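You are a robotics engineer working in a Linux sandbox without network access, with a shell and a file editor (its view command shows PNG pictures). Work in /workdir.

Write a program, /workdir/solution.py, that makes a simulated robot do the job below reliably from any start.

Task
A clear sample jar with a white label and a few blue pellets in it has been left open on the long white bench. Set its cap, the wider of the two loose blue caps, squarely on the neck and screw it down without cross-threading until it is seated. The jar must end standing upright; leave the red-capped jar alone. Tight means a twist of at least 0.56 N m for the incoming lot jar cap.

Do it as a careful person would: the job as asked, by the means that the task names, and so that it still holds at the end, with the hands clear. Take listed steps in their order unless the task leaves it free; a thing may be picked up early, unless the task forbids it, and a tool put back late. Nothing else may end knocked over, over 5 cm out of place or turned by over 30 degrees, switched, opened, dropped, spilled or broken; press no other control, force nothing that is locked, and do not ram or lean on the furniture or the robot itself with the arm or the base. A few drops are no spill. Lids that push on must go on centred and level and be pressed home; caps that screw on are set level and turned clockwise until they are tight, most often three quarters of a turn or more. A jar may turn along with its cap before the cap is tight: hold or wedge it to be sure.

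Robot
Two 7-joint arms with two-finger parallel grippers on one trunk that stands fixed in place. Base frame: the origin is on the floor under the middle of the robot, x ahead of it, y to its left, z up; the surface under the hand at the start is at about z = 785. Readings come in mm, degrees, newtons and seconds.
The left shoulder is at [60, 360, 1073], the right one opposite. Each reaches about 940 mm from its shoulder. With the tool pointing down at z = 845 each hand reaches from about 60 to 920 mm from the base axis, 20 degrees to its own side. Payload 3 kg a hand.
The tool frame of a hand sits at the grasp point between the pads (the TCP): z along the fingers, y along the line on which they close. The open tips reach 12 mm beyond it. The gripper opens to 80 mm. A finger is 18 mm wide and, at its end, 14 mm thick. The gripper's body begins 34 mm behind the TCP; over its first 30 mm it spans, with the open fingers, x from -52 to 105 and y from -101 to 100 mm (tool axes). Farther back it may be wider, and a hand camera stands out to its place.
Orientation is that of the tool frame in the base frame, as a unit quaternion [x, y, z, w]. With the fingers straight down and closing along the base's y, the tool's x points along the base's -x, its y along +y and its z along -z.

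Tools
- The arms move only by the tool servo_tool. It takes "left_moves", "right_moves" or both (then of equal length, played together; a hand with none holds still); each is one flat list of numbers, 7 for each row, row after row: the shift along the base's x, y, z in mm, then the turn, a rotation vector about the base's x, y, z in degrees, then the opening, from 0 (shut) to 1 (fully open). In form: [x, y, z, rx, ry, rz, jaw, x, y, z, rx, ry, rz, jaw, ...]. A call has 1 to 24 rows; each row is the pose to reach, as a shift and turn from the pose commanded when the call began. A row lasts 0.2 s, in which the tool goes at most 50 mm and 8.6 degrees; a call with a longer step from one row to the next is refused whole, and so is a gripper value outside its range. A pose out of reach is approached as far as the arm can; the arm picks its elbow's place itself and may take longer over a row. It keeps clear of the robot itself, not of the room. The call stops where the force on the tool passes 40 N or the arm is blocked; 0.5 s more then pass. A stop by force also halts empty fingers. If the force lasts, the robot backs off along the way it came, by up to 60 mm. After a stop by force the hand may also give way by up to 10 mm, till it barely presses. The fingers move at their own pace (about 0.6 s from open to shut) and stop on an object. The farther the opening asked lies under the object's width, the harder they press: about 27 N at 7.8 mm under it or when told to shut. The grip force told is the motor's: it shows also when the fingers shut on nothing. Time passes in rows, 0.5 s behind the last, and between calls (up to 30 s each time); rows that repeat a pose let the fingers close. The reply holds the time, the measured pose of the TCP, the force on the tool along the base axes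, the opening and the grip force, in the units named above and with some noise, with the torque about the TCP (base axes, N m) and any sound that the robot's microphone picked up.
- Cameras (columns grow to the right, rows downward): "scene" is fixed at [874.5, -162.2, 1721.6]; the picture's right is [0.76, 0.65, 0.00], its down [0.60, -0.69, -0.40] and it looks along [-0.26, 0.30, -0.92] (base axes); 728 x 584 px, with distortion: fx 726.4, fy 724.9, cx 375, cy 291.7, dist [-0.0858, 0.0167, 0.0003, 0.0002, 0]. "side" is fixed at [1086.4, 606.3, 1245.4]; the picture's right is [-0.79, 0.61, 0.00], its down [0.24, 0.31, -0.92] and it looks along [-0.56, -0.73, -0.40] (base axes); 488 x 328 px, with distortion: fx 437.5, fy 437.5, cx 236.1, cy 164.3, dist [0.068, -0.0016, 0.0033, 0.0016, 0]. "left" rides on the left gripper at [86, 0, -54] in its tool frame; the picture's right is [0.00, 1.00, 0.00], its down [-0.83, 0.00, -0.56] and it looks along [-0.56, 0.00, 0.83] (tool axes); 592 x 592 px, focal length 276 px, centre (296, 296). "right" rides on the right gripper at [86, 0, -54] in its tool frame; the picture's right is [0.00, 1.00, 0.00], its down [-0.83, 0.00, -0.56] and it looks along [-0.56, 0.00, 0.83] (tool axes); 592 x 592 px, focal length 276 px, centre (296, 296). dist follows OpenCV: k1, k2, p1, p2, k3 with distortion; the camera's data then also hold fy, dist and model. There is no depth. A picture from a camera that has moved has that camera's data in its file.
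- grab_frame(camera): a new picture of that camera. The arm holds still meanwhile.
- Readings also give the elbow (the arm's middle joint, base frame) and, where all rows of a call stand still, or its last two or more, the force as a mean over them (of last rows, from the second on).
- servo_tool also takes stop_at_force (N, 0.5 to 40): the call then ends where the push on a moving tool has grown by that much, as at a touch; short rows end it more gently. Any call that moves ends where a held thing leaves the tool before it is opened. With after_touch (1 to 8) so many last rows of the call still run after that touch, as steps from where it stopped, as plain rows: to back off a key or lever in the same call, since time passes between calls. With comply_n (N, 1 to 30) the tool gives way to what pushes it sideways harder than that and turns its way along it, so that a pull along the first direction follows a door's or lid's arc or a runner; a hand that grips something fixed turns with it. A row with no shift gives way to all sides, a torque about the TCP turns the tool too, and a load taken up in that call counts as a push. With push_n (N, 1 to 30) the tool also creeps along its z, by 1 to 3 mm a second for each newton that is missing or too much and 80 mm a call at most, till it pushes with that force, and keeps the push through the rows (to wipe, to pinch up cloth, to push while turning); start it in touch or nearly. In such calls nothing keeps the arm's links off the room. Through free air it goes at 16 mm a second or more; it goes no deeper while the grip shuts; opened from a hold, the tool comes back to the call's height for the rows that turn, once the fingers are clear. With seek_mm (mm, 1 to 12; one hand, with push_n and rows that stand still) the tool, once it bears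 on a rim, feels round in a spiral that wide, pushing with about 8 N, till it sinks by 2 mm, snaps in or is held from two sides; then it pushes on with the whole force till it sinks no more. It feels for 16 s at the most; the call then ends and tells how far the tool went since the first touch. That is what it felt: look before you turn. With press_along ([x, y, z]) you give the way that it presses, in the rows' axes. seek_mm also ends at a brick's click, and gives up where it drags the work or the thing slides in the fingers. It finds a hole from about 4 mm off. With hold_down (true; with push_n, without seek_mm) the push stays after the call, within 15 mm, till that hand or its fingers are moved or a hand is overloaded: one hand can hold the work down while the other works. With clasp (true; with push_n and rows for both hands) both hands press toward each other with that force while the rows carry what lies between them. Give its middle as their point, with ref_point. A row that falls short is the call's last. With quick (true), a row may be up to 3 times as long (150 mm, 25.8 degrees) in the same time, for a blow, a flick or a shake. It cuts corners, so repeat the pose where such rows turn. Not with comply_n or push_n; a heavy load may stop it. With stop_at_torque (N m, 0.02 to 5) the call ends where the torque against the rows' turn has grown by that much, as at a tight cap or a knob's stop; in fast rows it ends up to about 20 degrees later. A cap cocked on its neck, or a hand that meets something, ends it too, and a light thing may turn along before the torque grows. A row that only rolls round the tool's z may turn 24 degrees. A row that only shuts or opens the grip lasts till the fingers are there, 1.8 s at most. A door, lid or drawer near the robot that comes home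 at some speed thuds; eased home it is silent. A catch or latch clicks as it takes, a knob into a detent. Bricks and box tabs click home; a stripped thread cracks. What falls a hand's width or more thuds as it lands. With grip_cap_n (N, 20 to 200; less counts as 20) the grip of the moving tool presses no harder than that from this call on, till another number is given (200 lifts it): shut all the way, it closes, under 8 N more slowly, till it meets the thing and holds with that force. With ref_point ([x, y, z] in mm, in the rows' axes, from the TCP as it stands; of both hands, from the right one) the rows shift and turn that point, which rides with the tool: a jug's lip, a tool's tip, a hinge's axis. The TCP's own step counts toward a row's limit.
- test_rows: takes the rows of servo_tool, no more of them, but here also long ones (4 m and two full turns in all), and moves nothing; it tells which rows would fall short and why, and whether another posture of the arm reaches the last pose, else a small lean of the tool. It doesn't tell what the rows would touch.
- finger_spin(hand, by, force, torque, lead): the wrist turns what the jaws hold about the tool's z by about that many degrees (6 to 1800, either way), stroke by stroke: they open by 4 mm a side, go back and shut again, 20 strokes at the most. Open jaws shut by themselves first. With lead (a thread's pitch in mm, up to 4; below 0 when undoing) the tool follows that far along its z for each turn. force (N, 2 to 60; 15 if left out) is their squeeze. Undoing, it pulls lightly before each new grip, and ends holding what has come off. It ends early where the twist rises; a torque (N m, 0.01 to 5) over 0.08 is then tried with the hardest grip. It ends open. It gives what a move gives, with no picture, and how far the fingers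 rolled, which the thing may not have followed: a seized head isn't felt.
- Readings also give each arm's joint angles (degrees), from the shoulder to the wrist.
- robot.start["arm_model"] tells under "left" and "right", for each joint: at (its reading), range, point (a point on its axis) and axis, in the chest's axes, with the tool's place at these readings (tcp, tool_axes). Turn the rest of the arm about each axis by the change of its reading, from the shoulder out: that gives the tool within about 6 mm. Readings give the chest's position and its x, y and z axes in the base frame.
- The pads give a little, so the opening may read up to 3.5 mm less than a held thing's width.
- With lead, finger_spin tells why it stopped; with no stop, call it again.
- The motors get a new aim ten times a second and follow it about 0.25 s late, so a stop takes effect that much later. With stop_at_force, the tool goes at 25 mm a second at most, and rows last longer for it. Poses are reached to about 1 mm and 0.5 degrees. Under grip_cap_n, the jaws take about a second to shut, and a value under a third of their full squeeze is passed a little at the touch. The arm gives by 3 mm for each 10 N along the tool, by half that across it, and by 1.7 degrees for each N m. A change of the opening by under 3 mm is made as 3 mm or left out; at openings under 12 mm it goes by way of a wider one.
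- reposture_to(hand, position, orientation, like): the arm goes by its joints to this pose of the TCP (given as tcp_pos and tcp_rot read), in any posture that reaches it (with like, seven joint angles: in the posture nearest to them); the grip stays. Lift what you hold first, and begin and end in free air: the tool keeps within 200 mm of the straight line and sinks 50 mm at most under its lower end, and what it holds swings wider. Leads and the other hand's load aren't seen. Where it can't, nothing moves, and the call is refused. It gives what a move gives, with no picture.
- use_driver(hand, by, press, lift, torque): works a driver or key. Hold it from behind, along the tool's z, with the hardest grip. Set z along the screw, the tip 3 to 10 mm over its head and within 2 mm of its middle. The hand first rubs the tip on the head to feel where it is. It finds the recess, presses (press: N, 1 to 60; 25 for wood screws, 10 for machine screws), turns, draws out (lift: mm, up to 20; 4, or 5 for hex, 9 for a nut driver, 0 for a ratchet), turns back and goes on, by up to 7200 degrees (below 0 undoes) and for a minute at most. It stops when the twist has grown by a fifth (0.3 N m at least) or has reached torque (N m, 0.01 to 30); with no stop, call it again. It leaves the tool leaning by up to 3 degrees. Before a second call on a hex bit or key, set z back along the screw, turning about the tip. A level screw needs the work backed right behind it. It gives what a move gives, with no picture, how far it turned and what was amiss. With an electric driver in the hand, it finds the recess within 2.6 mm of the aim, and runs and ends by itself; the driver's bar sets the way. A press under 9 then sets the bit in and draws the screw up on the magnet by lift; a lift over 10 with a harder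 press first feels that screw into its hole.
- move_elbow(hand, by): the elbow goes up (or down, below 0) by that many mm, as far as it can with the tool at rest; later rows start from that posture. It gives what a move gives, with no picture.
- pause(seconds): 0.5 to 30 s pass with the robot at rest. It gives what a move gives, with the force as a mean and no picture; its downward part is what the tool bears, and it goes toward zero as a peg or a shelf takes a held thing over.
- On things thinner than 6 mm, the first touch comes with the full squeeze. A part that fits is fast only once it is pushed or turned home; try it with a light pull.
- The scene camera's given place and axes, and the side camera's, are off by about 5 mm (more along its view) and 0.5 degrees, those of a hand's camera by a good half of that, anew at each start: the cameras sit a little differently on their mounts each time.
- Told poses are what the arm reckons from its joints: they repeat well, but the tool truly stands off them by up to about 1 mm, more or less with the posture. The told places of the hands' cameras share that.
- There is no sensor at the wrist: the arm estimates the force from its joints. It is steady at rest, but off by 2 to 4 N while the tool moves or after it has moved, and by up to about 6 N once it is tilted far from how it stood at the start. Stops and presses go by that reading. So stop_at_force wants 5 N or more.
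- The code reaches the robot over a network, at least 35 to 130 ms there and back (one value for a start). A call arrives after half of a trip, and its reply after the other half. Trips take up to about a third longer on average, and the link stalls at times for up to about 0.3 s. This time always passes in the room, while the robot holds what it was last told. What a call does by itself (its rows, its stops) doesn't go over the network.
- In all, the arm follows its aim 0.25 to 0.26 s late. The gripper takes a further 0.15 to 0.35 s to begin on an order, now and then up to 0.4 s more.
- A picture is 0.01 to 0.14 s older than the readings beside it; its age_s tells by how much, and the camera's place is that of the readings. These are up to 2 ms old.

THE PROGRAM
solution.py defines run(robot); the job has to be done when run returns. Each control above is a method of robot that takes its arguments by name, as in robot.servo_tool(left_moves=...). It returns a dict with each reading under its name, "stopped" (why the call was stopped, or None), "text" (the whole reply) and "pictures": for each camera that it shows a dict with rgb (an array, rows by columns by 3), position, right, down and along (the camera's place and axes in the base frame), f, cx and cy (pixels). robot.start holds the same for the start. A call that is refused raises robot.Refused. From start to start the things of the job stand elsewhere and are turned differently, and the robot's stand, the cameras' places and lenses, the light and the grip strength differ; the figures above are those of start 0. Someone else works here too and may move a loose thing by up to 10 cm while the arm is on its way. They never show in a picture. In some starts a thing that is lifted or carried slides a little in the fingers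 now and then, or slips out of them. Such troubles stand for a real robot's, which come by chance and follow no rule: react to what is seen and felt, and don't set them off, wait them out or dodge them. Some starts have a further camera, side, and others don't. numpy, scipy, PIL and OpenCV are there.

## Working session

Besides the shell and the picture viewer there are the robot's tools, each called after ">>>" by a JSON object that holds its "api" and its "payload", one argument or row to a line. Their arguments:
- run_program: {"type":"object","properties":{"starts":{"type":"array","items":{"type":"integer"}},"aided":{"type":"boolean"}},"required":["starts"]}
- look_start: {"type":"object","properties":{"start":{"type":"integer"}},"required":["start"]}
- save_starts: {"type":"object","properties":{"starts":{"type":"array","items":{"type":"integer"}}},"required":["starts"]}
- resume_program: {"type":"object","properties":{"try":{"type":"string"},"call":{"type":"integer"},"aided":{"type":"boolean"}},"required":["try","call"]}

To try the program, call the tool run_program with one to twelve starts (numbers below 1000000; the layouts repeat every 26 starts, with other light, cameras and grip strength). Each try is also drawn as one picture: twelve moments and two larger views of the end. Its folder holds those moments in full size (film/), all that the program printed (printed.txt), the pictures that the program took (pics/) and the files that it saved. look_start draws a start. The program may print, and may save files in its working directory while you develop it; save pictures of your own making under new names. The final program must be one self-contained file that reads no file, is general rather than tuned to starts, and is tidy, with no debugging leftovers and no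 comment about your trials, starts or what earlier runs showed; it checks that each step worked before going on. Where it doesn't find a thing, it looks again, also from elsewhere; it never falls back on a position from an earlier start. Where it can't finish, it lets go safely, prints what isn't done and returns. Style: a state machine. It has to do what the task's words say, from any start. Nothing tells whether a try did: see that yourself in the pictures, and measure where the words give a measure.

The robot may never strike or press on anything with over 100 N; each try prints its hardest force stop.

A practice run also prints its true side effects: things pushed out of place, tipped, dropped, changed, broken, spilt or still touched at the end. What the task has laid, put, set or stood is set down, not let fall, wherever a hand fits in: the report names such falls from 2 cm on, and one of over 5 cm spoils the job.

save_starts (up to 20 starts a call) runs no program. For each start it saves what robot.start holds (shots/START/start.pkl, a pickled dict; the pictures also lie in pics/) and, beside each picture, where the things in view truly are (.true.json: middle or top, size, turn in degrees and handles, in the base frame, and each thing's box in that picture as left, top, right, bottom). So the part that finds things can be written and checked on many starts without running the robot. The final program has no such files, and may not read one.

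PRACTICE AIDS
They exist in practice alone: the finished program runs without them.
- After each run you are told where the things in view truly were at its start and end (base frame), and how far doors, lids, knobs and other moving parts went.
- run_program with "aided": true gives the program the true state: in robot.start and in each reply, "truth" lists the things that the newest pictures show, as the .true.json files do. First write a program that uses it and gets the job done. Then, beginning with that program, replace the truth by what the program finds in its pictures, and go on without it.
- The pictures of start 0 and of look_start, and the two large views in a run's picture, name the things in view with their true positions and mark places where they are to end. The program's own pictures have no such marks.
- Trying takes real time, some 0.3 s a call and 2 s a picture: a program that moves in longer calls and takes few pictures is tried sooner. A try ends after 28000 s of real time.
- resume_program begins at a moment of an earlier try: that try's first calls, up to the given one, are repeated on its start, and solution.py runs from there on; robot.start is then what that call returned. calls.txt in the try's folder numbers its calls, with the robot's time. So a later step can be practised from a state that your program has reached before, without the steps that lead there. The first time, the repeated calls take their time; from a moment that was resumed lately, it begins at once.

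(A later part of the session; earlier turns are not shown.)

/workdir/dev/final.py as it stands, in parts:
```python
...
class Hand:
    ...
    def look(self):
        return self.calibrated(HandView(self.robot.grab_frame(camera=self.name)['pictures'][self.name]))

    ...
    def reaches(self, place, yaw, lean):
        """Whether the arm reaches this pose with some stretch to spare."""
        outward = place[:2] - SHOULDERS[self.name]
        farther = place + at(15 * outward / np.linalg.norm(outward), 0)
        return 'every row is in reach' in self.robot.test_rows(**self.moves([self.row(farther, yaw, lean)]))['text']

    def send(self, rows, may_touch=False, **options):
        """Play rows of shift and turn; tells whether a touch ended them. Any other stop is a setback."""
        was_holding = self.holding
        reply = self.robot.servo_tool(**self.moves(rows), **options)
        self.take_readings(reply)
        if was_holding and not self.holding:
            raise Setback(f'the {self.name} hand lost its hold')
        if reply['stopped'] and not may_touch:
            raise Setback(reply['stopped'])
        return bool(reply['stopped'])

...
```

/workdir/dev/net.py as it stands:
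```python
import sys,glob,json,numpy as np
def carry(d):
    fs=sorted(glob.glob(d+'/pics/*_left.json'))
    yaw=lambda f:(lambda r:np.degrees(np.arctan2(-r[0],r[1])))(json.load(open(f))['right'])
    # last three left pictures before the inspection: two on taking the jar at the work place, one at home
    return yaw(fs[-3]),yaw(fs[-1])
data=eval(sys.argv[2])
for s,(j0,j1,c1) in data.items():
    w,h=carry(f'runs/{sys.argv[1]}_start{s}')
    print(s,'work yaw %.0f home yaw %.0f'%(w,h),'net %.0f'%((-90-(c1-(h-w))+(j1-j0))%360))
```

View /workdir/runs/043_start1025/film.png

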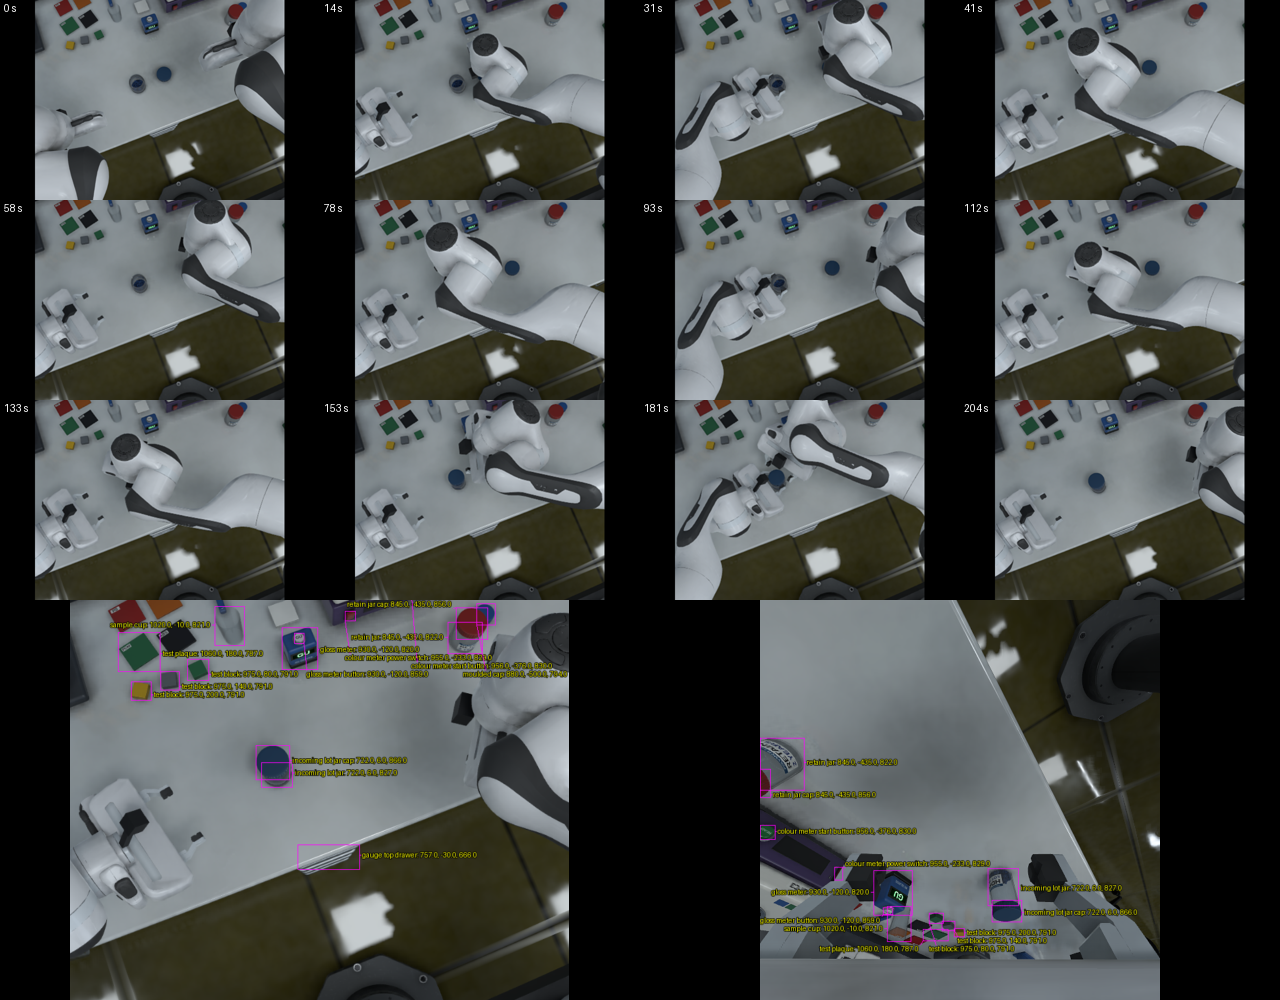

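```bash
cd /workdir && python dev/net.py 043 "{1024:(-94,-101,-3),1025:(35,27,-1)}"; cut -d' ' -f1,2,4 runs/043_start1025/calls.txt | sed -n '52,164p' | sed 's/servo_tool/s/;s/grab_frame/G/;s/test_rows/T/' | tr '\n' ';'; echo; ls runs/043_start1025/pics/*.png | xargs -n1 basename | tr '\n' ' '
```

```text
1024 work yaw 105 home yaw 105 net 266
1025 work yaw 105 home yaw 105 net 263
52 59.6 s;53 59.7 G;54 62.1 s;55 62.2 G;56 65.6 s;57 67.5 s;58 67.6 G;59 69.7 s;60 71.3 s;61 72.5 s;62 75.5 s;63 77.7 s;64 77.8 G;65 78.8 s;66 81.0 s;67 81.2 G;68 81.5 T;69 81.6 G;70 81.9 G;71 82.3 T;72 83.3 s;73 83.4 G;74 84.7 s;75 84.8 G;76 86.0 s;77 87.5 s;78 89.4 s;79 89.5 T;80 90.7 s;81 91.5 s;82 93.3 s;83 94.5 s;84 95.9 s;85 96.0 T;86 97.2 s;87 97.3 G;88 99.8 s;89 99.9 G;90 101.1 s;91 103.5 s;92 105.4 s;93 106.6 s;94 109.6 s;95 111.5 s;96 112.7 s;97 113.7 s;98 116.8 s;99 116.8 G;100 117.1 G;101 118.5 s;102 118.6 G;103 121.0 s;104 121.1 G;105 124.4 s;106 126.5 s;107 126.6 G;108 128.7 s;109 131.1 s;110 131.2 G;111 131.5 G;112 132.6 s;113 133.4 s;114 134.2 s;115 136.5 s;116 136.6 G;117 138.1 s;118 141.5 s;119 145.1 s;120 146.8 s;121 147.8 s;122 148.6 s;123 153.4 s;124 155.7 s;125 155.8 T;126 156.9 s;127 157.0 G;128 158.5 s;129 158.6 G;130 159.9 s;131 161.3 s;132 163.2 s;133 164.4 s;134 166.2 s;135 168.1 s;136 169.1 s;137 170.2 s;138 171.2 s;139 172.2 s;140 173.2 s;141 174.2 s;142 175.2 s;143 176.2 s;144 177.2 s;145 178.2 s;146 179.4 s;147 181.5 s;148 183.3 s;149 185.4 s;150 187.2 s;151 188.2 s;152 190.1 s;153 191.5 s;154 194.7 s;155 194.8 T;156 196.0 s;157 196.8 s;158 198.6 s;159 200.2 s;160 201.7 s;161 201.8 T;162 203.2 s;163 203.3 G;164 203.7 G;
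000_left.png 000_right.png 000_scene.png 000_side.png 001_scene.png 004_left.png 008_right.png 011_right.png 012_left.png 014_right.png 024_left.png 027_left.png 030_left.png 044_left.png 047_left.png 060_right.png 061_left.png 063_right.png 065_right.png 069_right.png 077_right.png 080_scene.png 082_left.png 083_left.png 086_left.png 088_left.png 102_left.png 105_left.png 117_right.png 118_left.png 121_right.png 123_right.png 127_right.png 130_left.png 131_right.png 137_right.png 150_left.png 152_left.png 191_left.png 192_left.png 
```

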